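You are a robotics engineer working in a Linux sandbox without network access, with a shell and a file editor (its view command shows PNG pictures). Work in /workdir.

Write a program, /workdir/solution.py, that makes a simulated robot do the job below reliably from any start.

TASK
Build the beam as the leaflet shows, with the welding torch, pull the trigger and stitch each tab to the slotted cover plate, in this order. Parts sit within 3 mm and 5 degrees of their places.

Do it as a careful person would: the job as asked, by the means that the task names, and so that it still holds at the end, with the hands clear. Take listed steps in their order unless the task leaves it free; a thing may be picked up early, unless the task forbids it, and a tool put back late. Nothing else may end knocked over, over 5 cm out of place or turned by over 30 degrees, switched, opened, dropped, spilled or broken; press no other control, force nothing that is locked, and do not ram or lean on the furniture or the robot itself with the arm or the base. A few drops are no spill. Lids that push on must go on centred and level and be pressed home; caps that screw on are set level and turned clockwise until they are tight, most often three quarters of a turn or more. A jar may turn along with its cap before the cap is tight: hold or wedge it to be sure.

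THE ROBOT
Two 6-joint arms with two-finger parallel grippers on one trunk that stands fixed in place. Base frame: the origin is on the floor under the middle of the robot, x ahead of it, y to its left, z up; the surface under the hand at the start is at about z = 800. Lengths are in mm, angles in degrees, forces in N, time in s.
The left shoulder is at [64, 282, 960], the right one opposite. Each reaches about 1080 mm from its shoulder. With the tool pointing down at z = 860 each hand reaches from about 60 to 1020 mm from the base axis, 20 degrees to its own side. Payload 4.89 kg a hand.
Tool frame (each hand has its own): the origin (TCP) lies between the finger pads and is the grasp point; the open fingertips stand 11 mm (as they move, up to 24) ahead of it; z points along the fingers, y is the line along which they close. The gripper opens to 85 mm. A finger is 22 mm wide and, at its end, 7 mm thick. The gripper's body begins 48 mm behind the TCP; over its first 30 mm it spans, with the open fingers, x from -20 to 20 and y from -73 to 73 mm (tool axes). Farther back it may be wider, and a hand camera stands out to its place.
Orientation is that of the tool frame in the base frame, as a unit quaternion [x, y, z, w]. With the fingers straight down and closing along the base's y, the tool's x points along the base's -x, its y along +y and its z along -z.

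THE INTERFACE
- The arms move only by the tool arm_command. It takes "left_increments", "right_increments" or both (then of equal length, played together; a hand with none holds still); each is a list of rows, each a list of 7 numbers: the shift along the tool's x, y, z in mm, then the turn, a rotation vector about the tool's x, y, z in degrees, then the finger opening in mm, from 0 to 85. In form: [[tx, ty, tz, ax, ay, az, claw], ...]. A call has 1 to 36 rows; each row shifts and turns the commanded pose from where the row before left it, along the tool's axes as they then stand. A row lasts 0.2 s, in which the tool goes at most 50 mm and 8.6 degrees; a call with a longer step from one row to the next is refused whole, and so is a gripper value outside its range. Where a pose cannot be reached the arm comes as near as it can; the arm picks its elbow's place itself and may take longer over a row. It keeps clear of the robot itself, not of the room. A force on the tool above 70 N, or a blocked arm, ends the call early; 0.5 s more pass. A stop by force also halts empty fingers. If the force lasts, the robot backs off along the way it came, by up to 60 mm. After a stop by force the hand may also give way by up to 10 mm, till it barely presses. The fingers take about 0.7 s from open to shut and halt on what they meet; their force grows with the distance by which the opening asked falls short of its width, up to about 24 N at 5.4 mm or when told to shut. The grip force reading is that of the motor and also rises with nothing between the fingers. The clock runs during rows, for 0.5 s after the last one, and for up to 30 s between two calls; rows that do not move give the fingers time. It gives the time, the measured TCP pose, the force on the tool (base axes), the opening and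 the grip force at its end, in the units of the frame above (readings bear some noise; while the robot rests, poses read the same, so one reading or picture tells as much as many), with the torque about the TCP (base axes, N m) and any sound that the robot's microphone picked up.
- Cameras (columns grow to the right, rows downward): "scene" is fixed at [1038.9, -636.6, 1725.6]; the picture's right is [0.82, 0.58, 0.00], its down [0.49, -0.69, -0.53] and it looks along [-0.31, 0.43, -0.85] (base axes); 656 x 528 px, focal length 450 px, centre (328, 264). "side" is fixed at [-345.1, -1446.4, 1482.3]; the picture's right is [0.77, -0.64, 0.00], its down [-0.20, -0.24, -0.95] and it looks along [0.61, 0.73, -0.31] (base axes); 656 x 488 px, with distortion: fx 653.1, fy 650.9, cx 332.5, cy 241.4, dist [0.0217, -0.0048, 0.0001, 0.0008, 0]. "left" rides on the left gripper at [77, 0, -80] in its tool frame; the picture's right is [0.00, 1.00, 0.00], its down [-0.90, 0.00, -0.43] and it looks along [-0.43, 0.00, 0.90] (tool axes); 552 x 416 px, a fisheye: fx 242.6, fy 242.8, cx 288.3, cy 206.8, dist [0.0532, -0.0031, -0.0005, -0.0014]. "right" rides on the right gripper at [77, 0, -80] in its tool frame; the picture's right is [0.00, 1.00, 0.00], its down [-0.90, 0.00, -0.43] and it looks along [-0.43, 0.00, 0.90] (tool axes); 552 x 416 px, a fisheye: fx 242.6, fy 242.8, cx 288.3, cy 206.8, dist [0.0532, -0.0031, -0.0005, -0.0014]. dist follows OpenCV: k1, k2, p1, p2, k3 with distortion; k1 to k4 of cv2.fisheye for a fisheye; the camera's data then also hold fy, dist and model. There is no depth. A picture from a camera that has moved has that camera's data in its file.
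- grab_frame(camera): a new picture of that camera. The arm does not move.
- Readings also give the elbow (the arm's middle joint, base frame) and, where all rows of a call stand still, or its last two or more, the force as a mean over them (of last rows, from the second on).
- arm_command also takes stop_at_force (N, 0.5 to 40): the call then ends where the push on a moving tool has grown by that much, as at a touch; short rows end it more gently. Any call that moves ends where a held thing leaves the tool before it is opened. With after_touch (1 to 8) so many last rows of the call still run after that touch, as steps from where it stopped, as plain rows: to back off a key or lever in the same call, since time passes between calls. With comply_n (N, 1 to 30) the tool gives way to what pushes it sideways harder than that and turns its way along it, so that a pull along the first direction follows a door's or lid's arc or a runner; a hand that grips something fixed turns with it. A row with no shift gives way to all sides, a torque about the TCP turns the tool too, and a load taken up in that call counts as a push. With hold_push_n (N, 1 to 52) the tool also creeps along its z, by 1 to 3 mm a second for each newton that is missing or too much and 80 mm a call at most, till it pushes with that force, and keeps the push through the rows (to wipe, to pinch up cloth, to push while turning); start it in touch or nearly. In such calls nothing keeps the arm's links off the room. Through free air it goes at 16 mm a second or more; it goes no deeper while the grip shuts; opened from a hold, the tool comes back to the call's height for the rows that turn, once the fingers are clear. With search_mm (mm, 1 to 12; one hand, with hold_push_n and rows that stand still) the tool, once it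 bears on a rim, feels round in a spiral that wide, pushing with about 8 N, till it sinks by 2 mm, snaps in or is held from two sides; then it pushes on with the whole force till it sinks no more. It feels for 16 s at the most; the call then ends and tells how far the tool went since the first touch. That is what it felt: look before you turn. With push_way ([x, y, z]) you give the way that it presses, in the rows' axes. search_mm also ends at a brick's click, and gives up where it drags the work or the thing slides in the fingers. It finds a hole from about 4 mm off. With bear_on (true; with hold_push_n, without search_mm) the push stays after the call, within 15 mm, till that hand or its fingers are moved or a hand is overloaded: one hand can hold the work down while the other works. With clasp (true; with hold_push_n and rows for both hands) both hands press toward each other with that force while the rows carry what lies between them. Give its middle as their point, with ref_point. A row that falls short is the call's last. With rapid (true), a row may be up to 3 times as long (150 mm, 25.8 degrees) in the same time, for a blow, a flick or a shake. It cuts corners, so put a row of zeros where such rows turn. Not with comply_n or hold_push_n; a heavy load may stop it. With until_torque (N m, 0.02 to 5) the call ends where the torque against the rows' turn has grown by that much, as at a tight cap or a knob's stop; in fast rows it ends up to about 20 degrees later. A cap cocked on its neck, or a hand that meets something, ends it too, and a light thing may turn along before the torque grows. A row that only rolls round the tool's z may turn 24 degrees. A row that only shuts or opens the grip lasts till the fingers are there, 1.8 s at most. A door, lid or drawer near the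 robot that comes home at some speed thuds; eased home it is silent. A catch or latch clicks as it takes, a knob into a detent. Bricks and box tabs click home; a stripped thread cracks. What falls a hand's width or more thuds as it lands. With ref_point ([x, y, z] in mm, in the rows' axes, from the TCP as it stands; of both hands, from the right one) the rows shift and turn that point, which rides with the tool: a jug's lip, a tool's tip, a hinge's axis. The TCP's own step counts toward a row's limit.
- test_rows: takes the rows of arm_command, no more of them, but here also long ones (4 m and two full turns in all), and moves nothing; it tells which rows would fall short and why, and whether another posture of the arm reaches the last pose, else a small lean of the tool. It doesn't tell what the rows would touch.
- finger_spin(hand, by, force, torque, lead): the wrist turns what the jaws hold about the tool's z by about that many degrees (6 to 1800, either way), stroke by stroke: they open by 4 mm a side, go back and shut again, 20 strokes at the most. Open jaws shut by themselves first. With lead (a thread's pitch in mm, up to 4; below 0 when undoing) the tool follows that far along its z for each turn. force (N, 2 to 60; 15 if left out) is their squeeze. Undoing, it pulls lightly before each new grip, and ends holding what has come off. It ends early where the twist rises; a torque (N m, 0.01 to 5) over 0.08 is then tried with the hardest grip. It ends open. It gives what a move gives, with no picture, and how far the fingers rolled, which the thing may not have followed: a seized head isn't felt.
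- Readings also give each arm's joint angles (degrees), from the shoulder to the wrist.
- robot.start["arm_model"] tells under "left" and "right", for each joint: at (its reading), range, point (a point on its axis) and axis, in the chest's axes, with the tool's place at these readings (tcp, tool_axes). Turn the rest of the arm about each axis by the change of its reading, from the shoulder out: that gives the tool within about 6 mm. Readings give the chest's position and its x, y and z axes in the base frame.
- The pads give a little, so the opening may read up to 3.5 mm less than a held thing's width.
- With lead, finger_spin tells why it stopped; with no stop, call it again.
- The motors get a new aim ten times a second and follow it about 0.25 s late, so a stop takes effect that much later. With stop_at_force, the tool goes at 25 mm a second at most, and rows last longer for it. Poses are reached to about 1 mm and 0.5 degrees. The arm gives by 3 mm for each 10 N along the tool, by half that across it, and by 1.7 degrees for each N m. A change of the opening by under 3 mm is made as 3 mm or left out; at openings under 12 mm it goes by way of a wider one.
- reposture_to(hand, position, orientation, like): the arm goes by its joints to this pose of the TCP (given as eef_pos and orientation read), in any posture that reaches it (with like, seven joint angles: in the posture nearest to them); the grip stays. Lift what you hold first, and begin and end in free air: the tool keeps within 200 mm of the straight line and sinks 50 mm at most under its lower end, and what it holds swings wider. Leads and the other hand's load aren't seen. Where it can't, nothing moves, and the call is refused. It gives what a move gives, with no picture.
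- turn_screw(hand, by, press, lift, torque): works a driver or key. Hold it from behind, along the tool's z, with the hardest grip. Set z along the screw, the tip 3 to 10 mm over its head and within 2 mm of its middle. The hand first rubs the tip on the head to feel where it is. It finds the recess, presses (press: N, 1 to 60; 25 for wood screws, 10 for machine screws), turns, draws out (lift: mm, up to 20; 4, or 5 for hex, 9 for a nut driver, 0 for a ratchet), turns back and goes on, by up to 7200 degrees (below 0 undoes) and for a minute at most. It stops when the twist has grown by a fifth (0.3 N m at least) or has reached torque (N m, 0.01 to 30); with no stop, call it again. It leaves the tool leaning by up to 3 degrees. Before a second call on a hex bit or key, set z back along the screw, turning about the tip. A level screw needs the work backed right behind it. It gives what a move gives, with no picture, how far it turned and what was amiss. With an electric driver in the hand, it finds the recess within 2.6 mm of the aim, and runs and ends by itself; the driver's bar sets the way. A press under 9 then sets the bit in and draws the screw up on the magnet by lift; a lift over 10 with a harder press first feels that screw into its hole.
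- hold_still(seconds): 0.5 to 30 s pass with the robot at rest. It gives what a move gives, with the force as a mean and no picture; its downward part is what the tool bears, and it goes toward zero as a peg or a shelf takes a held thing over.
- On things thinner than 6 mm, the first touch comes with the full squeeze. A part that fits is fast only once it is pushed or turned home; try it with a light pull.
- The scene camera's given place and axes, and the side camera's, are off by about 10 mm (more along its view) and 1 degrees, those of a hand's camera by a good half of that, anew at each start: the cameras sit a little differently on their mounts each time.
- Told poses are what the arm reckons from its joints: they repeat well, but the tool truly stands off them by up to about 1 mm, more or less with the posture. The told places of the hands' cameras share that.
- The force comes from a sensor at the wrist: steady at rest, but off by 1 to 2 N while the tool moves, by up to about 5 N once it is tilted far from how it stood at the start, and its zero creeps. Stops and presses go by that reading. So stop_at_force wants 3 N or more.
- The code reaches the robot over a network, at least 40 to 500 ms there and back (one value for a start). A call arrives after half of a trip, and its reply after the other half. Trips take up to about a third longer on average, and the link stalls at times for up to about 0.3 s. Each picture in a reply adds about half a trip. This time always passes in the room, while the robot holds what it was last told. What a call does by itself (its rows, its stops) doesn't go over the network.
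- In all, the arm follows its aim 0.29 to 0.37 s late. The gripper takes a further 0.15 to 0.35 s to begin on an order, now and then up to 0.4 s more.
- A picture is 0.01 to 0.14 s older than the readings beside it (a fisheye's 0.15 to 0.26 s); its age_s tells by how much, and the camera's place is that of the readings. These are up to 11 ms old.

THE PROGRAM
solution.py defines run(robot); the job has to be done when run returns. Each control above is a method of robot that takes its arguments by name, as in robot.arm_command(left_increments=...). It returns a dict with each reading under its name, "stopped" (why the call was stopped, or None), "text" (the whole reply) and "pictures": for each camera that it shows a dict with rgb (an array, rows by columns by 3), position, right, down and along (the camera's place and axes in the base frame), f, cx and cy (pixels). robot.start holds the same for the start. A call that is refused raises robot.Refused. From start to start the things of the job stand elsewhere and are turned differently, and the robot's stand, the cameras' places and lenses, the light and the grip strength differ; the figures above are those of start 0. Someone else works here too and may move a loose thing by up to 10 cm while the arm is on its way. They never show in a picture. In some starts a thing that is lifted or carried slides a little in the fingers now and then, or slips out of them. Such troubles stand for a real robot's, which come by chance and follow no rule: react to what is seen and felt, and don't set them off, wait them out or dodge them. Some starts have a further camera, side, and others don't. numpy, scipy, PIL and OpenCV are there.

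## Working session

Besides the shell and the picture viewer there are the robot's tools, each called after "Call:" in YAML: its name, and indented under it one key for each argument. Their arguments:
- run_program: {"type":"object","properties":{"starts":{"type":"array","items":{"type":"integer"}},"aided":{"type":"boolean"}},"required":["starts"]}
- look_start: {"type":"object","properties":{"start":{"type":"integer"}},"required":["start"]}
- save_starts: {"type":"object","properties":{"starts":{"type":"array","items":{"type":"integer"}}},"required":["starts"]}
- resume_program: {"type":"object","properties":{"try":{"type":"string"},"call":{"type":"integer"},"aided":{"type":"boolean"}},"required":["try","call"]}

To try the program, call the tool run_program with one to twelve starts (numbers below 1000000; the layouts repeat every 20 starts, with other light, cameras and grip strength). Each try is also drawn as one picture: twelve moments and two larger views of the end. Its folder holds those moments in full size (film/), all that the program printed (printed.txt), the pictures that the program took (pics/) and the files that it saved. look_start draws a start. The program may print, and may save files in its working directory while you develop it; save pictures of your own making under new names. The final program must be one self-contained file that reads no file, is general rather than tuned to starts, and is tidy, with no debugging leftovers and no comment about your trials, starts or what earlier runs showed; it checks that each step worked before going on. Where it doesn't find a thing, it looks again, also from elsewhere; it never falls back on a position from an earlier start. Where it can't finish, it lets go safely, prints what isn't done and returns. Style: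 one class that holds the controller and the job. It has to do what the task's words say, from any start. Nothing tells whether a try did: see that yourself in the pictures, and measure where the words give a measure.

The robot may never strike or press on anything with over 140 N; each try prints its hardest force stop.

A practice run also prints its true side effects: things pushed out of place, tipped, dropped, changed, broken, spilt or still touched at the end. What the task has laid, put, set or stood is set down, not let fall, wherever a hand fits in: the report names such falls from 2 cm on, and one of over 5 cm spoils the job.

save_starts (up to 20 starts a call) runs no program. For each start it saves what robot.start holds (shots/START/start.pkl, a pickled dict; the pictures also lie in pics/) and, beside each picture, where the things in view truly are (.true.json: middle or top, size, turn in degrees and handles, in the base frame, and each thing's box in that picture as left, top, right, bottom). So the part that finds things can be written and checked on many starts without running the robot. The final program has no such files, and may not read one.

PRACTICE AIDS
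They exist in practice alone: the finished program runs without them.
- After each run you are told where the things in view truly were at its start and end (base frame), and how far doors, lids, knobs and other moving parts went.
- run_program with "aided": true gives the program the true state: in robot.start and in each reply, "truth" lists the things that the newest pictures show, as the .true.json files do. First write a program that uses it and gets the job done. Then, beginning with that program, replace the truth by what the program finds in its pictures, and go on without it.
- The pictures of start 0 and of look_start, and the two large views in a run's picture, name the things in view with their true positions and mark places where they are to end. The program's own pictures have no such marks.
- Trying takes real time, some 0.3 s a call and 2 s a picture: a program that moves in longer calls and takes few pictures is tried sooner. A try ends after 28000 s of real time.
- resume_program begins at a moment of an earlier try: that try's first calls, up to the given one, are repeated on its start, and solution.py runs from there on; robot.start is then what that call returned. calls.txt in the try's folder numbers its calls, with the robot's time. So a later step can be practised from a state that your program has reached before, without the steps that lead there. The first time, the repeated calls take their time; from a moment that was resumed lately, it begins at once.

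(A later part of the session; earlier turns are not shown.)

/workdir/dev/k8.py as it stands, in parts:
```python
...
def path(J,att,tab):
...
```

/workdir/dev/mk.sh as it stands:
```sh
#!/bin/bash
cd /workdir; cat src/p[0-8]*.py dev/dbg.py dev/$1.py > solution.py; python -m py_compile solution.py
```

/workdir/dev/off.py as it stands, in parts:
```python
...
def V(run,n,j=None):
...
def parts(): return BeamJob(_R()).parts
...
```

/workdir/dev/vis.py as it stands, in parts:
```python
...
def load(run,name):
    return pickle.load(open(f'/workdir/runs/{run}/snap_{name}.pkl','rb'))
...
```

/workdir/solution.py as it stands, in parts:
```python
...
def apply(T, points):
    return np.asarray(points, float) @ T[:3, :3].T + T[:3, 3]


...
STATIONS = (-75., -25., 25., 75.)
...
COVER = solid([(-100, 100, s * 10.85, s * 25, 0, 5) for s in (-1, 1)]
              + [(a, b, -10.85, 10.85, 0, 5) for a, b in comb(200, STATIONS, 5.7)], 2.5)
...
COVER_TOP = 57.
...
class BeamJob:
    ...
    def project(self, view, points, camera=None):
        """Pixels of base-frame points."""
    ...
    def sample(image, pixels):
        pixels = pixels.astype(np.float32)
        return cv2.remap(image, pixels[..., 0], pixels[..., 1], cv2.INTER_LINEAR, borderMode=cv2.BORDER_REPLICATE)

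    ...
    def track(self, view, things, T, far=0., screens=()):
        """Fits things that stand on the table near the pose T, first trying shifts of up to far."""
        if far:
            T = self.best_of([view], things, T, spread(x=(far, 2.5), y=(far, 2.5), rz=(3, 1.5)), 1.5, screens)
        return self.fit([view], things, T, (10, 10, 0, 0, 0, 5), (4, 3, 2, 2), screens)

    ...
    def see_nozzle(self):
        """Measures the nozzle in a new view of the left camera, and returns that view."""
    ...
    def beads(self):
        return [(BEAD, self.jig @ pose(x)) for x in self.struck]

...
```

View /workdir/pics/a.png

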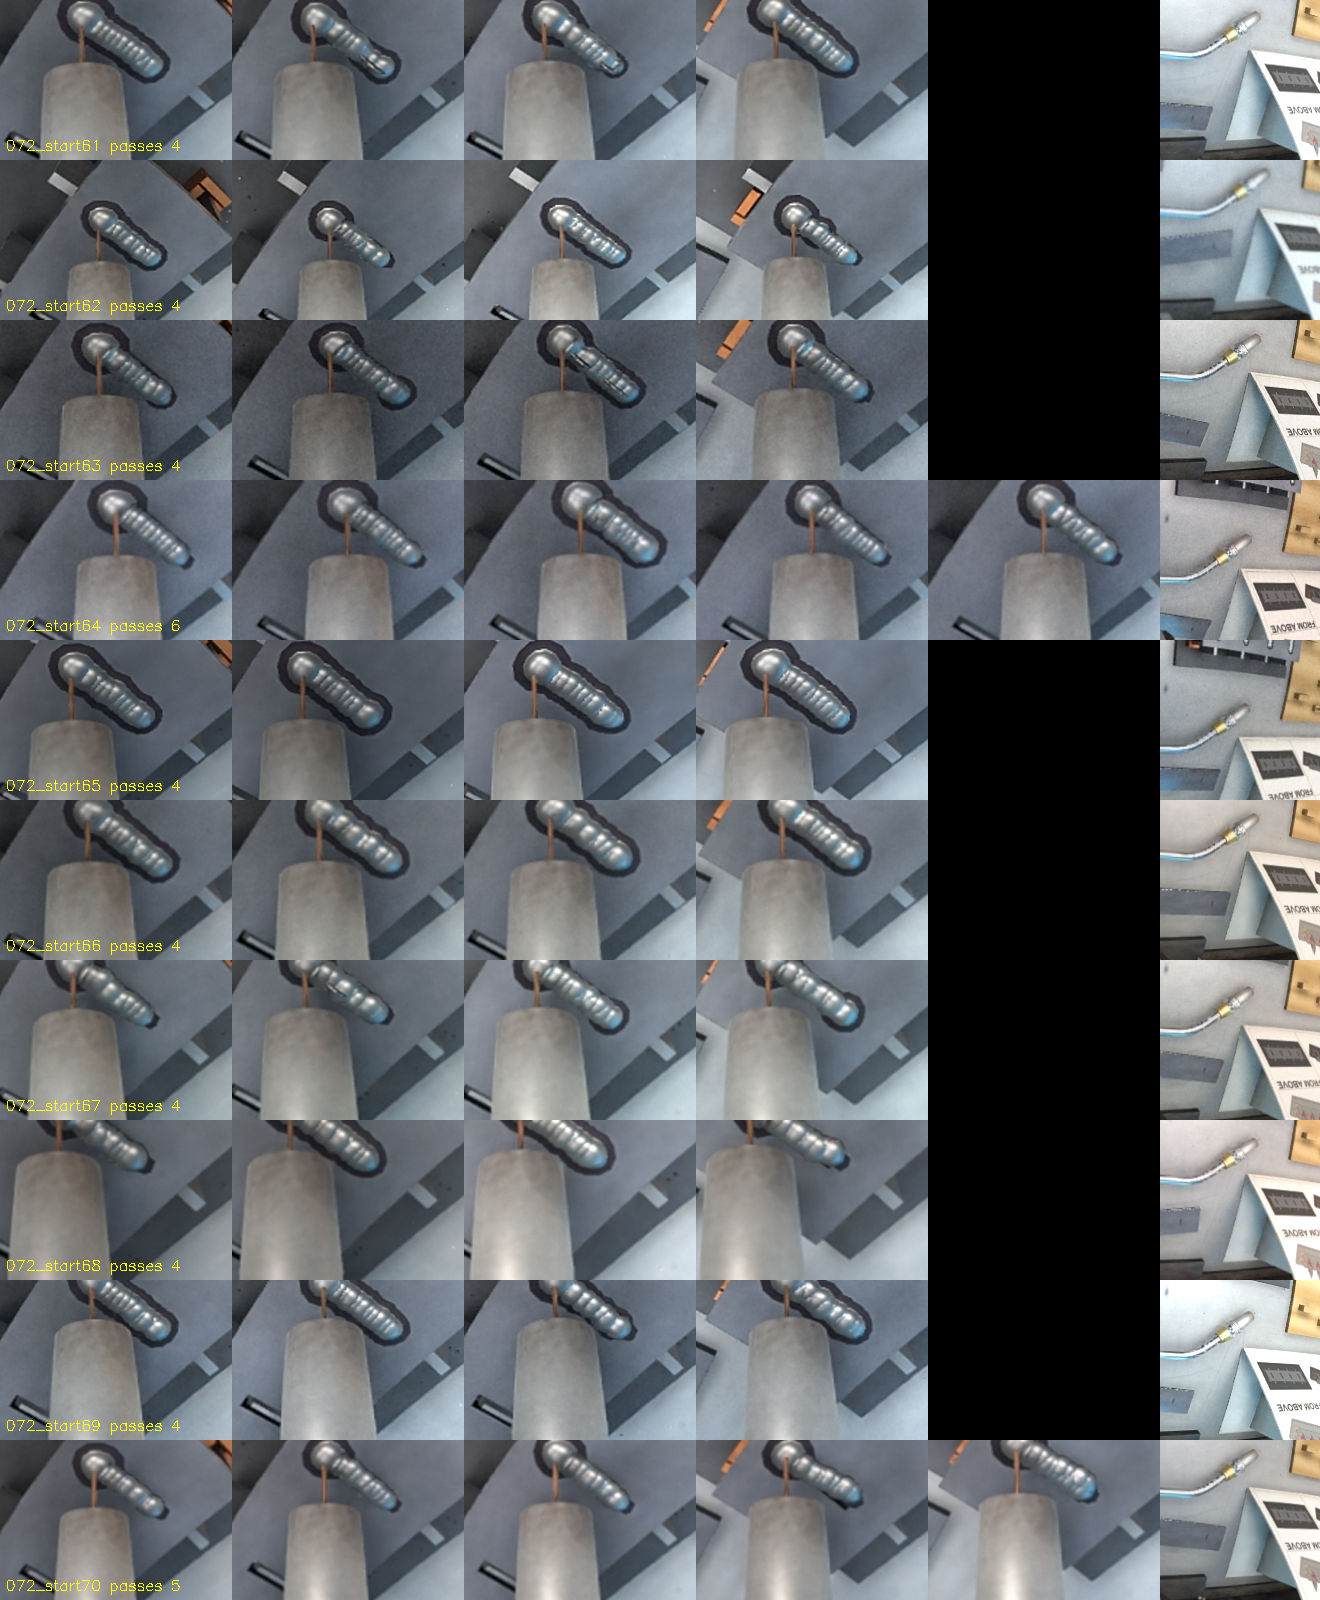

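```bash
cd /workdir; cat > dev/fin2.py <<'E'
import sys,glob,os,json,cv2,numpy as np
tiles=[]
for s,n in ((64,0),(64,1),(64,2),(64,3),(70,3),(70,4),(61,1),(63,2),(67,1)):
    d=f'/workdir/runs/072_start{s}'
    fs=[f for f in sorted(glob.glob(d+'/pics/*.png'),key=lambda f:int(os.path.basename(f).split('_')[0])) if not os.path.basename(f).startswith('000')]
    calls=[l.split() for l in open(d+'/calls.txt') if l.strip()]
    grabs=[i for i,c in enumerate(calls) if c[-1]=='grab_frame']
    holds=[i for i,c in enumerate(calls) if c[-1]=='hold_still' and float(c[1])-float(calls[i-1][1])>3]
    k=next(m for m,g in enumerate(grabs) if g>holds[n])
    a=cv2.resize(cv2.imread(fs[k])[0:80,255:365],None,fx=4.5,fy=4.5,interpolation=cv2.INTER_CUBIC)
    cv2.putText(a,f'{s} pass {n+1}',(5,350),0,.6,(0,255,255),1); tiles.append(a)
cv2.imwrite('/workdir/pics/a.png',np.vstack([np.hstack(tiles[i:i+3]) for i in range(0,9,3)]))
E
python dev/fin2.py; grep -h "covered" runs/071_start5[3-6]/printed.txt | cut -c1-140; cat dev/off.py | head -60
```

```text
import sys, glob, pickle, itertools, time
sys.path.insert(0,'/workdir/dev')
from PIL import Image
from vis import grid, load
_src=''.join(open(f).read() for f in sorted(glob.glob('/workdir/src/p*.py')))
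exec(_src)
np.set_printoptions(suppress=True,precision=2,linewidth=200)
class Off(BeamJob):
    def __init__(s):
        s.mount={h:np.eye(4) for h in HANDS}; s.mount[None]=np.eye(4)
    def measured(s,h):
        T=np.eye(4); T[:3,:3]=Rotation.from_quat(s.last[h+'_orientation']).as_matrix(); T[:3,3]=s.last[h+'_eef_pos']; return T
    def width(s,h): return s.last[h+'_grip_width']
    def old(s,run,name,hand):
        d=load(run,name); s.last=d['last']; v=s.view_of(d['pic'],hand); v.raw=d['pic']['rgb']; v.truth=d['reply'].get('truth'); return v
    def draw(s,v,things,T,scale=2,screens=(),crop=None,gam=.75,im=None,col=None):
        if im is None: im=cv2.resize((255*np.clip(v.rgb*.85,0,1)**gam).astype(np.uint8),None,fx=scale,fy=scale,interpolation=cv2.INTER_CUBIC)
        p,w=s.outline(v,things,T,screens)
        if len(p):
            q,n=s.across(v,p,w,T); o,g=s.nearest_edges(v,q,n,2)
            for a,oo,gg in zip(q,o,g):
                cv2.circle(im,tuple(np.round((a+.5)*scale-.5).astype(int)),1,col or ((0,255,0) if abs(oo)<1 and gg>.037 else (255,0,0)),-1)
        if crop=='auto':
            lo=np.maximum(q.min(0)-15,0)*scale; hi=(q.max(0)+15)*scale; im=im[int(lo[1]):int(hi[1]),int(lo[0]):int(hi[0])]
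        elif crop: im=im[crop[1]*scale:crop[3]*scale,crop[0]*scale:crop[2]*scale]
        return im
def gridof(*axes): return list(itertools.product(*axes))
I4=np.eye(4)
def V(run,n,j=None):
    d=pickle.load(open(glob.glob(f'/workdir/runs/{run}*')[0]+f'/v{n:03d}.pkl','rb'))
    j=j or Off()
    j.last=d['last']; j.mount=dict(d['mount']); j.jig=d['jig']; j.board=d['board']
    j.parts=parts()
    for p,st in zip(j.parts,d['states']): p.state=st
    for k,x in d.get('more',{}).items(): setattr(j,k,x)
    j.note=lambda *a: print(*a)
    v=j.view_of(d['pic'],d['hand']); v.raw=d['pic']['rgb']; v.by=d['by']
    return j,v
class _R:
    def __init__(s): s.start=pickle.load(open('/workdir/shots/0/start.pkl','rb'))
def parts(): return BeamJob(_R()).parts
from vis import ruled
def rect(j,v,T,ur,vr,s=5,z=0,step=10,gam=.7):
    U,W=np.meshgrid(np.arange(ur[0],ur[1],1/s),np.arange(vr[0],vr[1],1/s))
    q=j.project(v,apply(T,np.stack([U,W,0*U+z],-1))).astype(np.float32)
    im=(255*np.clip(cv2.remap(v.rgb,q[...,0],q[...,1],cv2.INTER_CUBIC)*.85,0,1)**gam).astype(np.uint8)
    im=ruled(im,ur,vr,s,step)
    return im
```

View /workdir/pics/a.png

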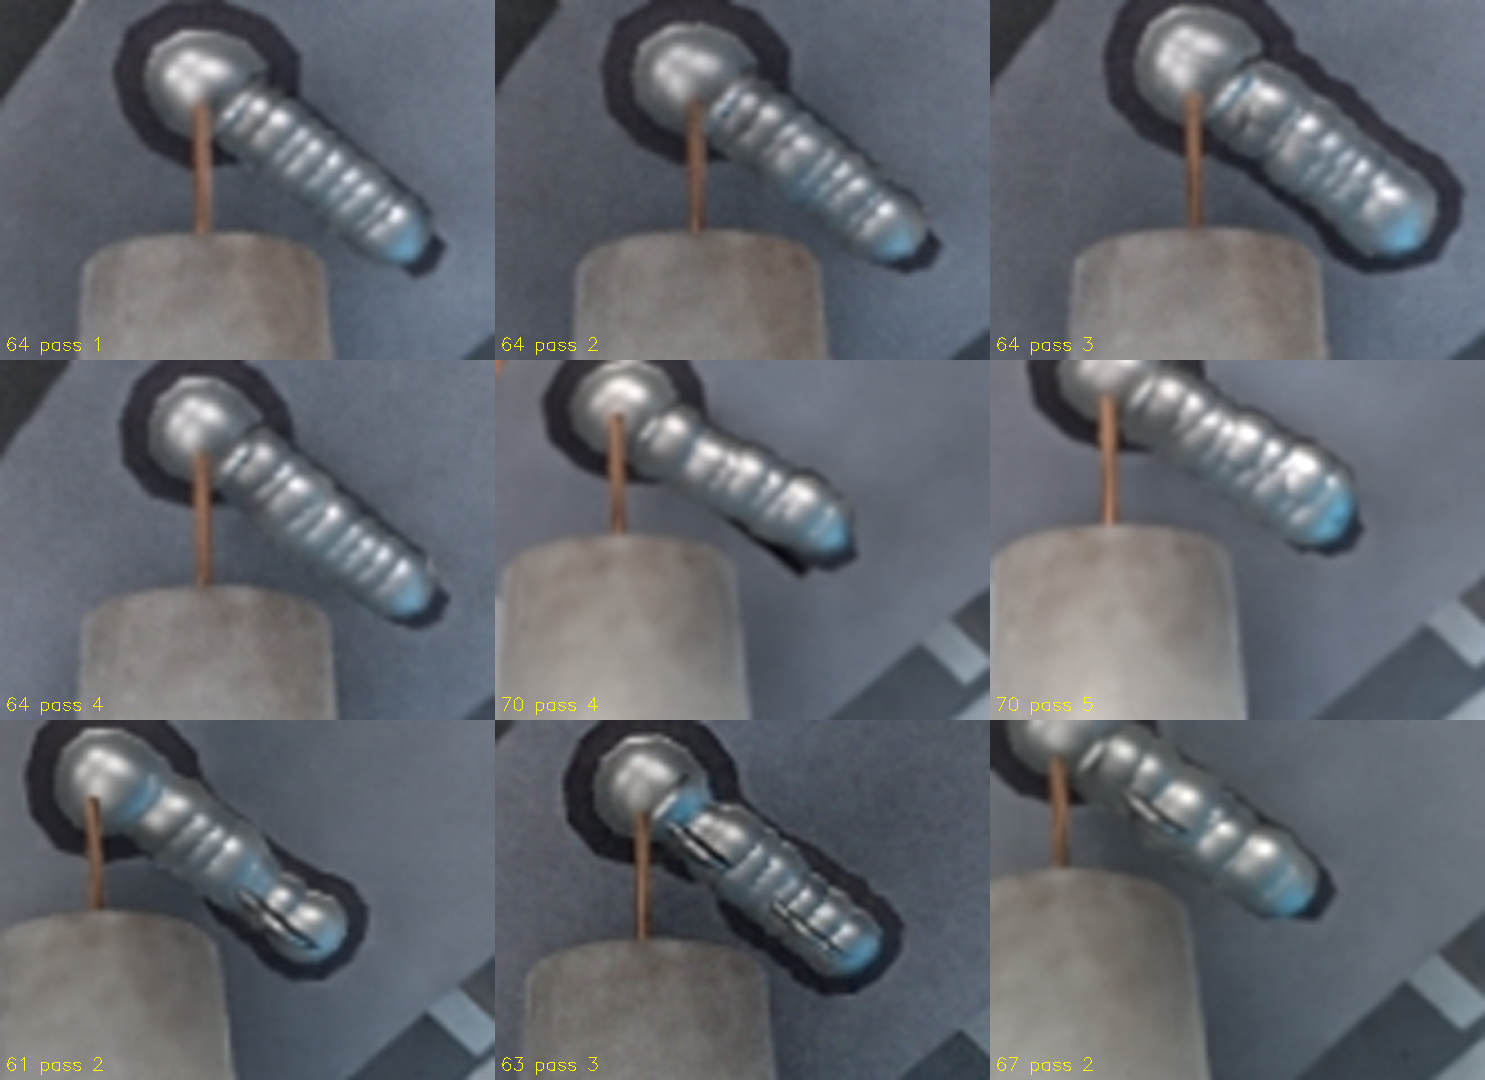

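```bash
cd /workdir; cat dev/dbg.py | head -60; ls runs/071_start54 | grep -v "^v[0-9]"; grep -h "covered" runs/071_start5[3-6]/log.txt | cut -c1-140; df -h /workdir | tail -1; for d in runs/*; do n=$(grep -c covered $d/log.txt 2>/dev/null); [ -n "$n" ] && [ "$n" != 0 ] && echo -n "$(basename $d):$n:$(ls $d/v*.pkl 2>/dev/null | wc -l) "; done
```

```text
import pickle, traceback
np.set_printoptions(suppress=True, precision=2, linewidth=200)
class Dbg(BeamJob):
    count = 0; log = None
    def __init__(s, robot):
        if 'arm_model' not in robot.start: robot.start['arm_model'] = pickle.load(open('/workdir/shots/0/start.pkl', 'rb'))['arm_model']
        BeamJob.__init__(s, robot)
    def note(s, *a):
        a = [round(float(x), 2) if isinstance(x, (float, np.floating)) else x for x in a]
        with open('log.txt', 'a') as f: print(f"{s.last['time_s']:.0f}s", *a, file=f)
    def picture(s, hand):
        reply = s.robot.grab_frame(camera=hand); raw = reply['pictures'][hand]; s.truth = {t['name']: t for t in reply.get('truth') or []}
        v = s.view_of(raw, hand); s.count += 1
        d = dict(pic=raw, last={k: x for k, x in s.last.items() if k != 'pictures'}, hand=hand, mount=dict(s.mount), jig=s.jig, board=s.board, truth=s.truth, more=dict(torch=s.torch, T=getattr(s, 'T', None), in_left=s.in_left), states=[p.state for p in s.parts], by=[f.name for f in traceback.extract_stack()][-5:-1])
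        pickle.dump(d, open(f'v{s.count:03d}.pkl', 'wb')); s.note('pic', s.count, hand, *d['by'][1:])
        return v
    def move(s, goals, *a, **k):
        st = BeamJob.move(s, goals, *a, **k)
        heard = [l for l in s.last['text'].split('\n') if l.startswith('heard') or 'reach' in l or 'leant' in l]
        if (st and 'on the row' not in st) or heard: s.note('MOVE', st, heard, [f.name for f in traceback.extract_stack()][-5:-1])
        return st
    def watch(s, views, T, *a):
        T = BeamJob.watch(s, views, T, *a); s.T = T; s.check(T); return T
    def check(s, T):
        a, b, n = T[:3, :3].T
        o = ['   ypr', vec(heading(T) - 90, -np.degrees(np.arcsin(a[2])), np.degrees(np.arctan2(-b[2], n[2]))), 'H', T[:3, 3], 'tip', apply(T, TIP[:3, 3])]
        if getattr(s, 'checking', 0) and 'truth' in s.last:
            tr = {t['name']: t for c in ('scene', 'left') for t in s.robot.grab_frame(camera=c)['truth']}
            for name, p in (('torch trigger', (44.5, 22.7 - tr.get('torch trigger', {}).get('now', 0), 0)), ('gas nozzle', apply(TIP, (-31.5, 0, 0)))):
                if name in tr: o += [name[-7:], (vec(*tr[name]['centre']) - apply(T, p)) @ T[:3, :3], tr[name].get('now', '')]
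        s.note(*o)
    def restore(s, path):
        d = pickle.load(open(path, 'rb'))
        for p, st in zip(s.parts, d.pop('states')): p.state = st
        d.pop('count', 0); s.__dict__.update(d)
    def keep(s, name):
        s.note('KEEP', name); pickle.dump({k: v for k, v in s.__dict__.items() if k not in ('robot', 'last', 'parts', 'truth')} | {'states': [p.state for p in s.parts]}, open(name + '.pkl', 'wb'))
    def survey(s):
        s.park('right'); s.rise('left', 1000)
        for x in (-50, 50): s.look_at('left', apply(s.jig, vec(x, 0, 57)), 130, 0, 0, 85)
        a = s.aim['left']
        s.go('left', placed(pose(rz=25) @ pose(ry=-75) @ DOWN, s.jig[:3, 3] + (-60, 400, 260)), step=30, rest=2); s.picture('left')
        s.go('left', a, step=30)
    def see_work(s):
        v = BeamJob.see_work(s); s.note('  lag', *[(s.aim[h] - s.measured(h))[:3, 3] for h in HANDS])
        if 'torch trigger' in s.truth or 'welding torch' in s.truth: s.note('  truth', *[(k, s.truth[k]['centre']) for k in ('welding torch', 'gas nozzle') if k in s.truth], 'noz err', vec(*s.truth['gas nozzle']['centre']) - apply(v.tool @ s.in_left @ TIP, (-31.5, 0, 0)) if 'gas nozzle' in s.truth else '')
        return v
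    def see_nozzle(s):
        v = BeamJob.see_nozzle(s)
        if getattr(s, 'both', 0) and s.width('right') < 60:
            r = s.picture('right'); w = SimpleNamespace(**vars(v)); w.screens = v.screens[:-1]
            things = [(m, inv(NECK) @ at) for m, at in TORCH[::2]]; G0 = v.tool @ s.in_left @ NECK
            G = s.ranked([r], things, G0, spread(rx=(30, 1), ry=(2, 1), rz=(1, .5)), 2.5)[0]
            G, sh = s.fit([w, r], things, G, (8,) * 6, (5, 4, 3, 2, 2)); T = G @ inv(NECK); s.in_left = inv(v.tool) @ T
            a, b, n = T[:3, :3].T
            s.note('   BOTH ypr', vec(heading(T) - 90, -np.degrees(np.arcsin(a[2])), np.degrees(np.arctan2(-b[2], n[2]))), sh, 'in right', parts_of(TRIGGER_GRIP @ inv(r.tool) @ T))
        return v
calls.txt
end.pkl
film
film.png
log.txt
pics
printed.txt
solution.py
493s covered 75.0 False [0.22 0.22 0.26 0.34] [0.84 1.11 1.2  1.28]
506s covered 75.0 True [0.43 0.5  0.62 0.79] [1.17 1.38 1.67 2.18]
511s covered 25.0 False [0.13 0.15 0.17 0.23] [0.96 1.21 1.32 1.35]
525s covered 25.0 True [0.48 0.58 0.67 0.71] [1.22 1.28 1.71 2.22]
530s covered -25.0 False [0.14 0.15 0.16 0.22] [1.15 1.28 1.38 1.46]
545s covered -25.0 True [0.67 0.69 0.77 0.82] [1.23 1.43 1.77 2.17]
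550s covered -75.0 False [0.15 0.16 0.18 0.21] [1.05 1.2  1.24 1.29]
564s covered -75.0 True [0.43 0.59 0.69 0.75] [1.2  1.26 1.77 2.01]
618s covered 75.0 False [0.19 0.21 0.23 0.27] [0.93 1.03 1.23 1.33]
635s covered 75.0 True [0.34 0.37 0.45 0.73] [1.22 1.31 1.81 2.39]
650s covered 75.0 True [0.67 0.77 0.84 0.96] [1.31 1.41 2.01 2.42]
656s covered 25.0 False [0.09 0.09 0.11 0.17] [0.92 1.13 1.31 1.39]
671s covered 25.0 True [0.68 0.73 0.81 0.9 ] [1.33 1.55 1.83 2.64]
677s covered -25.0 False [0.06 0.07 0.11 0.14] [0.96 1.17 1.31 1.48]
692s covered -25.0 True [0.63 0.69 0.77 0.88] [1.2  1.43 2.02 2.33]
698s covered -75.0 False [0.09 0.09 0.13 0.16] [0.73 1.01 1.18 1.27]
712s covered -75.0 True [0.43 0.65 0.73 0.8 ] [1.28 1.36 1.9  2.13]
634s covered 75.0 False [0.14 0.15 0.17 0.2 ] [0.72 1.15 1.19 1.27]
648s covered 75.0 True [0.48 0.61 0.72 0.79] [1.08 1.15 1.68 1.98]
653s covered 25.0 False [0.14 0.17 0.2  0.24] [0.85 1.22 1.27 1.36]
667s covered 25.0 True [0.35 0.49 0.64 0.75] [1.2  1.31 1.83 2.25]
672s covered -25.0 False [0.12 0.12 0.15 0.17] [1.18 1.24 1.32 1.39]
689s covered -25.0 True [0.59 0.71 0.83 0.93] [1.26 1.33 1.96 2.04]
694s covered -75.0 False [0.12 0.12 0.15 0.19] [0.83 1.09 1.22 1.27]
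708s covered -75.0 True [0.68 0.72 0.76 0.81] [1.16 1.36 1.44 2.02]
523s covered 75.0 False [0.09 0.1  0.12 0.17] [1.07 1.23 1.24 1.29]
537s covered 75.0 True [0.43 0.47 0.57 0.94] [1.25 1.44 1.63 2.32]
543s covered 25.0 False [0.04 0.05 0.08 0.13] [1.09 1.13 1.32 1.41]
558s covered 25.0 True [0.46 0.52 0.6  0.85] [1.29 1.33 1.61 2.44]
566s covered -25.0 False [0.02 0.03 0.05 0.08] [0.94 1.21 1.32 1.38]
581s covered -25.0 True [0.56 0.68 0.75 0.87] [1.34 1.4  2.26 2.42]
586s covered -75.0 False [0.03 0.07 0.16 0.21] [0.75 1.06 1.23 1.27]
605s covered -75.0 True [0.64 0.68 0.77 0.87] [1.03 1.03 1.68 2.39]
/dev/vda        252G  6.4G   75G   8% /
040_start2:5:25 041_start2:4:31 042_start2:8:108 047_start2:4:31 058_start10:4:74 058_start12:4:95 058_start25:4:74 058_start9:4:74 061_start12:7:9 062_start12:3:6 063_start2:8:54 064_start31:9:75 064_start32:8:78 064_start35:8:75 064_start36:8:74 064_start37:8:74 064_start38:9:76 069_start45:8:84 069_start46:8:74 069_start47:8:74 069_start48:8:74 069_start49:8:75 069_start50:8:74 069_start51:8:74 069_start52:8:74 071_start53:8:75 071_start54:9:77 071_start55:8:83 071_start56:8:76 071_start57:8:74 071_start58:8:83 071_start59:8:74 071_start60:8:77 
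```

```bash
cd /workdir; cp solution.py final_072.py; cat dev/full.py; dev/mk.sh full
```

```text
def run(robot):
    j = Dbg(robot)
    j.work()
    j.keep('end')
    if j.jig is not None and not any(j.opening[h] == 0 for h in HANDS):
        j.survey()
```

Call:
run_program:
  starts: [64,70]

```text
start 64: the program ran to its end; ended at 654 s after 316 calls; force stops 0; side effects: none; picture: runs/073_start64/film.png
truly, at the start (base frame, mm): long notched rail middle [715.0, 347.0, 829.0], turned 0.0 degrees; long notched rail middle [715.0, 307.0, 829.0], turned 0.0 degrees; short cross rib middle [634.0, 237.0, 831.0], turned -90.0 degrees; short cross rib middle [688.0, 237.0, 831.0], turned -90.0 degrees; short cross rib middle [742.0, 237.0, 831.0], turned -90.0 degrees; short cross rib middle [796.0, 237.0, 831.0], turned -90.0 degrees; slotted cover plate middle [715.0, 141.0, 827.0], turned 0.0 degrees; welding torch middle [845.0, -191.0, 814.0], turned -144.0 degrees; trigger mode dial middle [830.0, 545.0, 1068.0], turned to 0.0 degrees (shut 0.0, open 70.0); beam jig middle [685.0, -35.0, 813.0], turned -90.0 degrees; steel test coupon middle [650.0, -235.0, 803.0], turned -86.0 degrees; welding magnet middle [655.0, 426.0, 808.0], turned 10.0 degrees; magnetic earth clamp middle [645.0, 565.0, 831.0], turned -90.0 degrees; current dial middle [830.0, 665.0, 1068.0], turned to 100.0 degrees (shut 0.0, open 200.0); beam parts board middle [715.0, 235.0, 812.0], turned -90.0 degrees; gas nozzle middle [820.0, -17.0, 813.0], turned -144.0 degrees
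truly, at the end (base frame, mm): long notched rail middle [665.0, -36.0, 832.0], turned -90.0 degrees; long notched rail middle [705.0, -35.0, 832.0], turned -90.0 degrees; short cross rib middle [685.0, -110.0, 834.0], turned 0.0 degrees; short cross rib middle [685.0, -60.0, 834.0], turned 0.0 degrees; short cross rib middle [685.0, -11.0, 834.0], turned 0.0 degrees; short cross rib middle [684.0, 39.0, 834.0], turned 0.0 degrees; slotted cover plate middle [684.0, -35.0, 854.0], turned -90.0 degrees; welding torch middle [842.0, -191.0, 814.0], turned -143.0 degrees; beam jig middle [685.0, -35.0, 813.0], turned -90.0 degrees; gas nozzle middle [815.0, -17.0, 813.0], turned -143.0 degrees; beam parts board middle [715.0, 235.0, 812.0], turned -90.0 degrees; steel test coupon middle [650.0, -235.0, 803.0], turned -86.0 degrees; steel test coupon middle [800.0, -244.0, 803.0], turned -88.0 degrees; leaflet middle [965.0, 210.0, 933.0], turned -90.0 degrees; torch trigger middle [859.0, -267.0, 815.0], slid to -0.0 (shut 0.0, open 4.0); wire brush middle [645.0, -500.0, 820.0], turned 93.0 degrees
truly, parts that move: trigger mode dial turns from 0 (shut) to 70 (open) degrees: 0 at the start, 0 to 0 on the way, 0 at the end; current dial turns from 0 (shut) to 200 (open) degrees: 100 at the start, 100 to 100 on the way, 100 at the end; torch trigger slides from 0 (shut) to 4 (open) mm: -0 at the start, -0 to 4 on the way, -0 at the end; welder power switch turns from 0 (shut) to 90 (open) degrees: 90 at the start, 90 to 90 on the way, 90 at the end
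The beam is built, each tab is stitched and the torch is back in its place.

start 70: the program ran to its end; ended at 692 s after 336 calls; force stops 0; side effects: none; picture: runs/073_start70/film.png
truly, at the start (base frame, mm): long notched rail middle [615.0, 297.0, 829.0], turned 0.0 degrees; long notched rail middle [615.0, 257.0, 829.0], turned 0.0 degrees; short cross rib middle [534.0, 187.0, 831.0], turned -90.0 degrees; short cross rib middle [588.0, 187.0, 831.0], turned -90.0 degrees; short cross rib middle [642.0, 187.0, 831.0], turned -90.0 degrees; short cross rib middle [696.0, 187.0, 831.0], turned -90.0 degrees; slotted cover plate middle [615.0, 91.0, 827.0], turned 0.0 degrees; welding torch middle [745.0, -241.0, 814.0], turned -144.0 degrees; trigger mode dial middle [730.0, 495.0, 1068.0], turned to 0.0 degrees (shut 0.0, open 70.0); welding magnet middle [555.0, 376.0, 808.0], turned 10.0 degrees; beam parts board middle [615.0, 185.0, 812.0], turned -90.0 degrees; gas test button middle [732.0, 562.0, 985.0], slid to -0.0 (shut 0.0, open 4.0); magnetic earth clamp middle [545.0, 515.0, 831.0], turned -90.0 degrees; beam jig middle [585.0, -85.0, 813.0], turned -90.0 degrees; steel test coupon middle [550.0, -285.0, 803.0], turned -86.0 degrees; current dial middle [730.0, 615.0, 1068.0], turned to 100.0 degrees (shut 0.0, open 200.0)
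truly, at the end (base frame, mm): long notched rail middle [565.0, -85.0, 832.0], turned -90.0 degrees; long notched rail middle [605.0, -85.0, 832.0], turned -90.0 degrees; short cross rib middle [585.0, -160.0, 834.0], turned 0.0 degrees; short cross rib middle [585.0, -110.0, 834.0], turned 0.0 degrees; short cross rib middle [585.0, -60.0, 834.0], turned 0.0 degrees; short cross rib middle [585.0, -10.0, 834.0], turned 0.0 degrees; slotted cover plate middle [585.0, -85.0, 854.0], turned -90.0 degrees; welding torch middle [742.0, -241.0, 814.0], turned -144.0 degrees; beam jig middle [585.0, -85.0, 813.0], turned -90.0 degrees; gas nozzle middle [717.0, -67.0, 813.0], turned -144.0 degrees; beam parts board middle [615.0, 185.0, 812.0], turned -90.0 degrees; steel test coupon middle [550.0, -285.0, 803.0], turned -86.0 degrees; wire brush middle [545.0, -550.0, 820.0], turned 93.0 degrees; steel test coupon middle [704.0, -303.0, 803.0], turned -96.0 degrees; leaflet middle [865.0, 160.0, 933.0], turned -90.0 degrees; flat steel plate middle [851.0, -231.0, 803.0], turned -98.0 degrees
truly, parts that move: trigger mode dial turns from 0 (shut) to 70 (open) degrees: 0 at the start, 0 to 0 on the way, 0 at the end; gas test button slides from 0 (shut) to 4 (open) mm: -0 at the start, -0 to -0 on the way, -0 at the end; current dial turns from 0 (shut) to 200 (open) degrees: 100 at the start, 100 to 100 on the way, 100 at the end; torch trigger slides from 0 (shut) to 4 (open) mm: -0 at the start, -0 to 4 on the way, -0 at the end
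The beam is built, each tab is stitched and the torch is back in its place.
```

```bash
cd /workdir; cp final_072.py solution.py; grep -h covered runs/073_start64/log.txt runs/073_start70/log.txt; cd dev; cat > strips.py <<'E'
# collects rectified strips for each bead check of the dev runs
from off import *
import off, os, re
out=[]
for d in sorted(glob.glob('/workdir/runs/0*')):
    if not os.path.exists(d+'/log.txt'): continue
    n=None; name=os.path.basename(d)
    if int(name[:3])<58: continue
    for l in open(d+'/log.txt'):
        w=l.split()
        if len(w)>2 and w[1]=='pic': n=int(w[2])
        if len(w)>2 and w[1]=='covered':
            g=off.glob.glob; off.glob.glob=lambda p:[d]
            try: j,v=V(name,n)
            finally: off.glob.glob=g
            x=float(w[2]); done=w[3]=='True'
            j.note=lambda *a:None; j.picture=lambda h:v
            j.struck={s:0 for s in STATIONS if s>x or (s==x and done)}
            try:
                v=j.see_nozzle()
                T,share=j.track(v,[(COVER,j.parts[-1].place)],j.jig,0,j.beads())
            except Exception as e: print(name,n,e); continue
            across,along=np.meshgrid(np.arange(-12,12.1,.25),np.arange(-18,20.1,.25))
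            P=apply(T,np.stack([x+across,along,np.full(along.shape,COVER_TOP)],-1))
            out.append(dict(name=name,n=n,x=x,done=done,rgb=j.sample(v.rgb,j.project(v,P)),share=share))
pickle.dump(out,open('strips.pkl','wb')); print(len(out))
E
time python strips.py
```

```text
479s covered 75.0 False [0.22 0.25 0.29 0.33] [1.08 1.1  1.19 1.34]
492s covered 75.0 True [0.58 0.67 0.78 0.88] [1.06 1.2  1.58 2.22]
498s covered 25.0 False [0.13 0.14 0.16 0.22] [1.04 1.25 1.29 1.35]
512s covered 25.0 True [0.48 0.5  0.65 0.77] [1.19 1.33 1.58 2.28]
517s covered -25.0 False [0.14 0.16 0.18 0.23] [0.78 1.18 1.34 1.4 ]
530s covered -25.0 True [0.7  0.71 0.81 0.9 ] [1.19 1.26 1.66 2.14]
536s covered -75.0 False [0.14 0.17 0.18 0.21] [0.69 1.11 1.22 1.27]
550s covered -75.0 True [0.55 0.58 0.65 0.84] [1.21 1.24 1.54 1.9 ]
515s covered 75.0 False [0.21 0.23 0.25 0.28] [0.85 1.05 1.29 1.35]
528s covered 75.0 True [0.64 0.72 0.81 0.88] [1.21 1.23 1.69 2.33]
534s covered 25.0 False [0.13 0.13 0.14 0.17] [0.84 1.19 1.38 1.48]
547s covered 25.0 True [0.61 0.72 0.8  0.97] [1.22 1.28 1.87 2.38]
552s covered -25.0 False [0.13 0.15 0.16 0.22] [0.85 1.07 1.37 1.42]
568s covered -25.0 True [0.68 0.73 0.83 0.91] [1.23 1.47 1.84 2.17]
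574s covered -75.0 False [0.15 0.16 0.19 0.25] [1.05 1.09 1.19 1.29]
587s covered -75.0 True [0.58 0.61 0.68 0.88] [1.22 1.31 1.68 1.98]
229
real	0m44.907s
user	0m43.300s
sys	0m1.640s
```

```bash
cd /workdir; python - <<'E'
import sys,glob,os,json,cv2,numpy as np
d='/workdir/runs/072_start64'
fs=[f for f in sorted(glob.glob(d+'/pics/*.png'),key=lambda f:int(os.path.basename(f).split('_')[0])) if not os.path.basename(f).startswith('000')]
calls=[l.split() for l in open(d+'/calls.txt') if l.strip()]
grabs=[i for i,c in enumerate(calls) if c[-1]=='grab_frame']
holds=[i for i,c in enumerate(calls) if c[-1]=='hold_still' and float(c[1])-float(calls[i-1][1])>3]
tiles=[]
for k,g in enumerate(grabs):
    if holds[0]-3<g<holds[-1]+4:
        c=json.load(open(fs[k][:-3]+'json')); after=any(0<g-h<3 for h in holds)
        print(g,calls[g][1],c['position'],after)
        a=cv2.resize(cv2.imread(fs[k])[0:90,245:375],None,fx=2.6,fy=2.6,interpolation=cv2.INTER_CUBIC)
        cv2.putText(a,f'{g} y={c["position"][1]} {"after" if after else ""}',(5,225),0,.6,(0,255,255),1); tiles.append(a)
while len(tiles)%4: tiles.append(tiles[0]*0)
cv2.imwrite('/workdir/pics/a.png',np.vstack([np.hstack(tiles[i:i+4]) for i in range(0,len(tiles),4)]))
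E
```

```text
251 472.6 [656.0, 69.6, 957.7] False
255 486.3 [655.8, 69.1, 956.2] True
259 500.0 [656.2, 69.0, 955.7] True
263 513.7 [656.7, 67.6, 954.9] True
266 518.9 [656.9, 17.5, 954.6] False
270 532.6 [656.3, 18.3, 954.9] True
273 537.8 [657.4, -33.0, 954.0] False
277 551.5 [656.9, -31.5, 954.5] True
280 556.6 [657.3, -82.3, 954.0] False
284 570.3 [657.5, -81.1, 954.7] True
```

View /workdir/pics/a.png

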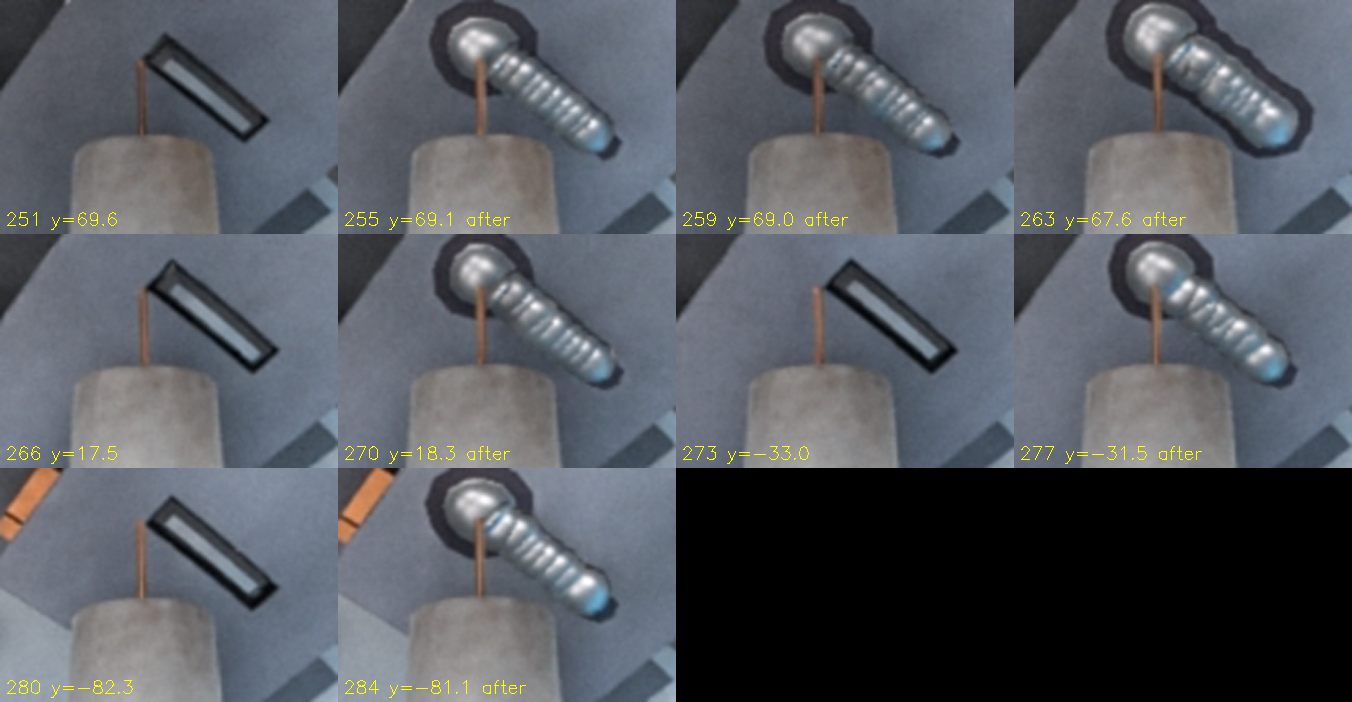

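```bash
cd /workdir/dev; python - <<'E'
import pickle,numpy as np,cv2
S=pickle.load(open('strips.pkl','rb'))
from collections import Counter
c=Counter((s['name'],s['x']) for s in S if s['done'])
tiles=[]
for s in S:
    if c[(s['name'],s['x'])]>1 or s['name'] in('061_start12','062_start12','069_start47'):
        im=s['rgb']/np.median(s['rgb'][:,np.r_[0:16,-16:0]].mean(2))*.45
        im=cv2.resize((255*np.clip(im,0,1)**.8).astype(np.uint8)[...,::-1],None,fx=1.6,fy=1.6)
        cv2.putText(im,f"{s['name'].replace('_start','/')} {s['x']:.0f} {int(s['done'])}",(2,12),0,.45,(0,255,255),1)
        tiles.append(im)
while len(tiles)%9: tiles.append(tiles[0]*0)
cv2.imwrite('/workdir/pics/a.png',np.vstack([np.hstack(tiles[i:i+9]) for i in range(0,len(tiles),9)]))
E
```

```text
(no output)
```

View /workdir/pics/a.png

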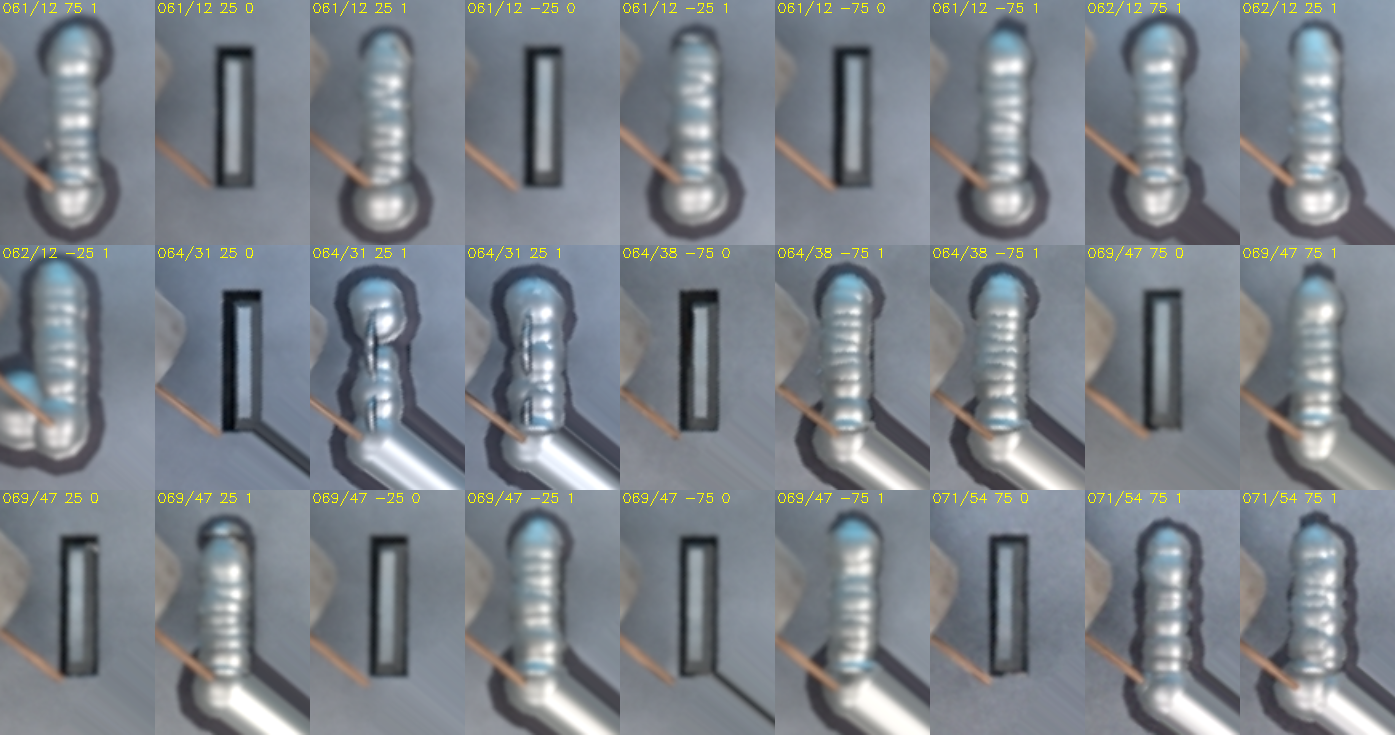

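```bash
cd /workdir/dev; cat > st2.py <<'E'
import pickle,numpy as np,cv2
np.set_printoptions(suppress=True,precision=2,linewidth=200)
S=pickle.load(open('strips.pkl','rb'))
A=np.arange(-12,12.1,.25); L=np.arange(-18,20.1,.25)
def rows(s,shift=0):
    g=np.roll(s['rgb'].mean(2),int(shift*4),1)[np.isin(L,np.arange(-8,8.1))][:,::2]; a=A[::2]
    g0=s['rgb'].mean(2)[np.isin(L,np.arange(-8,8.1))][:,::2]
    return g/np.median(g0[:,np.abs(a)>=8]),a
F={'min3':lambda g,a:g[:,np.abs(a)<=3].min(1),
   'mean2.5':lambda g,a:g[:,np.abs(a)<=2.5].mean(1),
   'mean3':lambda g,a:g[:,np.abs(a)<=3].mean(1),
   'second darkest3':lambda g,a:np.sort(g[:,np.abs(a)<=3],1)[:,2],
   'dark4':lambda g,a:np.sort(g[:,np.abs(a)<=3],1)[:,:4].mean(1),
   'q':lambda g,a:np.sort(g[:,np.abs(a)<=3],1)[:,3],
   'darker gap':lambda g,a:np.minimum(g[:,(a>=1)&(a<=2.5)].mean(1),g[:,(a<=-1)&(a>=-2.5)].mean(1)),
   'both gaps':lambda g,a:g[:,(np.abs(a)>=1.5)&(np.abs(a)<=2.5)].mean(1)}
for name,f in F.items():
    op=np.array([np.sort(f(*rows(s)))[[8,13]] for s in S if not s['done']])
    cl=np.array([np.sort(f(*rows(s)))[2] for s in S if s['done']])
    base={(s['name'],s['x']):np.median(f(*rows(s))) for s in S if not s['done']}
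    d=np.array([np.sort(f(*rows(s)))[2]-base[s['name'],s['x']] for s in S if s['done'] and (s['name'],s['x']) in base])
    do=np.array([np.sort(f(*rows(s)))[-3]-base[s['name'],s['x']] for s in S if not s['done']])
    print(name,'\n  open median',np.percentile(op[:,0],[0,50,95,100]),'open hi',np.percentile(op[:,1],[50,100]),'covered 3rd',np.sort(cl)[[0,1,2,5,len(cl)//2]],'diff',np.sort(d)[[0,1,2,5,len(d)//2]],'open diff',do.max())
    for sh in (-4,-3,-2,2,3,4):
        print('     shift',sh,np.percentile([np.sort(f(*rows(s,sh)))[2] for s in S if s['done']],[5,50,95]),end='')
    print()
E
python st2.py
```

```text
min3 
  open median [0.02 0.16 1.11 1.19] open hi [0.18 1.26] covered 3rd [0.37 0.38 0.39 0.44 0.65] diff [0.14 0.24 0.25 0.29 0.5 ] open diff 0.8234894
     shift -4 [0.41 0.53 0.67]     shift -3 [0.41 0.53 0.68]     shift -2 [0.41 0.53 0.69]     shift 2 [0.3  0.53 0.7 ]     shift 3 [0.29 0.52 0.7 ]     shift 4 [0.29 0.52 0.69]
mean2.5 
  open median [0.62 0.73 1.2  1.31] open hi [0.76 1.58] covered 3rd [0.88 0.88 0.96 0.98 1.11] diff [0.16 0.25 0.25 0.29 0.39] open diff 0.39475298
     shift -4 [0.79 0.9  1.02]     shift -3 [0.85 0.97 1.08]     shift -2 [0.91 1.03 1.14]     shift 2 [0.81 0.95 1.08]     shift 3 [0.73 0.84 0.94]     shift 4 [0.64 0.76 0.85]
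mean3 
  open median [0.62 0.71 1.2  1.28] open hi [0.74 1.49] covered 3rd [0.87 0.87 0.9  0.94 1.06] diff [0.14 0.24 0.24 0.26 0.36] open diff 0.38710403
     shift -4 [0.83 0.94 1.04]     shift -3 [0.9  0.99 1.08]     shift -2 [0.93 1.02 1.12]     shift 2 [0.83 0.96 1.06]     shift 3 [0.75 0.86 0.96]     shift 4 [0.69 0.79 0.88]
second darkest3 
  open median [0.1  0.36 1.13 1.2 ] open hi [0.4 1.3] covered 3rd [0.53 0.55 0.65 0.71 0.82] diff [0.25 0.26 0.26 0.29 0.49] open diff 0.7392292
     shift -4 [0.49 0.73 0.84]     shift -3 [0.49 0.74 0.84]     shift -2 [0.5  0.74 0.85]     shift 2 [0.5  0.68 0.77]     shift 3 [0.36 0.65 0.74]     shift 4 [0.33 0.64 0.74]
dark4 
  open median [0.12 0.3  1.12 1.19] open hi [0.32 1.29] covered 3rd [0.51 0.57 0.6  0.65 0.79] diff [0.25 0.28 0.32 0.33 0.51] open diff 0.76671785
     shift -4 [0.5  0.68 0.79]     shift -3 [0.5  0.69 0.79]     shift -2 [0.51 0.69 0.79]     shift 2 [0.46 0.63 0.74]     shift 3 [0.38 0.61 0.74]     shift 4 [0.35 0.61 0.74]
q 
  open median [0.2  0.48 1.16 1.21] open hi [0.5  1.31] covered 3rd [0.57 0.71 0.72 0.76 0.9 ] diff [0.19 0.24 0.27 0.29 0.45] open diff 0.7147805
     shift -4 [0.56 0.81 0.88]     shift -3 [0.56 0.82 0.89]     shift -2 [0.58 0.82 0.89]     shift 2 [0.59 0.72 0.81]     shift 3 [0.48 0.69 0.76]     shift 4 [0.41 0.68 0.76]
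darker gap 
  open median [0.12 0.46 1.15 1.26] open hi [0.48 1.32] covered 3rd [0.68 0.69 0.72 0.75 0.95] diff [0.09 0.18 0.19 0.29 0.55] open diff 0.63768107
     shift -4 [0.61 0.86 0.92]     shift -3 [0.54 0.8  0.9 ]     shift -2 [0.55 0.73 0.82]     shift 2 [0.55 0.69 0.8 ]     shift 3 [0.41 0.64 0.77]     shift 4 [0.39 0.69 0.78]
both gaps 
  open median [0.34 0.45 1.2  1.27] open hi [0.46 1.43] covered 3rd [0.74 0.86 0.86 0.88 1.03] diff [-0.27 -0.06  0.02  0.32  0.6 ] open diff 0.52608067
     shift -4 [0.88 1.   1.14]     shift -3 [0.92 1.06 1.17]     shift -2 [0.89 0.97 1.08]     shift 2 [0.83 0.95 1.06]     shift 3 [0.76 0.87 0.97]     shift 4 [0.66 0.82 0.91]
```

```bash
cd /workdir/dev; sed -i "s/^A=np.arange/S=[s for s in S if not s['name'].startswith(('058','062'))]\nA=np.arange/" st2.py; python st2.py | grep -v shift
```

```text
min3 
  open median [0.02 0.15 0.26 0.37] open hi [0.17 0.37] covered 3rd [0.37 0.38 0.39 0.44 0.65] diff [0.14 0.24 0.25 0.29 0.5 ] open diff 0.05462247
mean2.5 
  open median [0.62 0.72 0.78 0.83] open hi [0.75 0.87] covered 3rd [0.88 0.88 0.96 0.98 1.11] diff [0.16 0.25 0.25 0.29 0.39] open diff 0.105412185
mean3 
  open median [0.62 0.7  0.76 0.79] open hi [0.73 0.84] covered 3rd [0.87 0.87 0.9  0.94 1.06] diff [0.14 0.24 0.24 0.26 0.36] open diff 0.09531367
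second darkest3 
  open median [0.1  0.33 0.48 0.52] open hi [0.36 0.55] covered 3rd [0.53 0.65 0.67 0.71 0.82] diff [0.25 0.26 0.26 0.29 0.49] open diff 0.11769463
dark4 
  open median [0.12 0.29 0.4  0.44] open hi [0.3  0.45] covered 3rd [0.51 0.6  0.63 0.66 0.79] diff [0.25 0.28 0.32 0.33 0.51] open diff 0.09353849
q 
  open median [0.2  0.46 0.55 0.62] open hi [0.49 0.63] covered 3rd [0.57 0.72 0.73 0.77 0.89] diff [0.19 0.24 0.27 0.29 0.45] open diff 0.1493276
darker gap 
  open median [0.12 0.4  0.58 0.65] open hi [0.43 0.69] covered 3rd [0.68 0.72 0.73 0.76 0.95] diff [0.09 0.18 0.19 0.29 0.55] open diff 0.08502531
both gaps 
  open median [0.34 0.43 0.58 1.01] open hi [0.45 1.05] covered 3rd [0.74 0.86 0.86 0.88 1.03] diff [-0.27 -0.06  0.02  0.32  0.6 ] open diff 0.2807888
```

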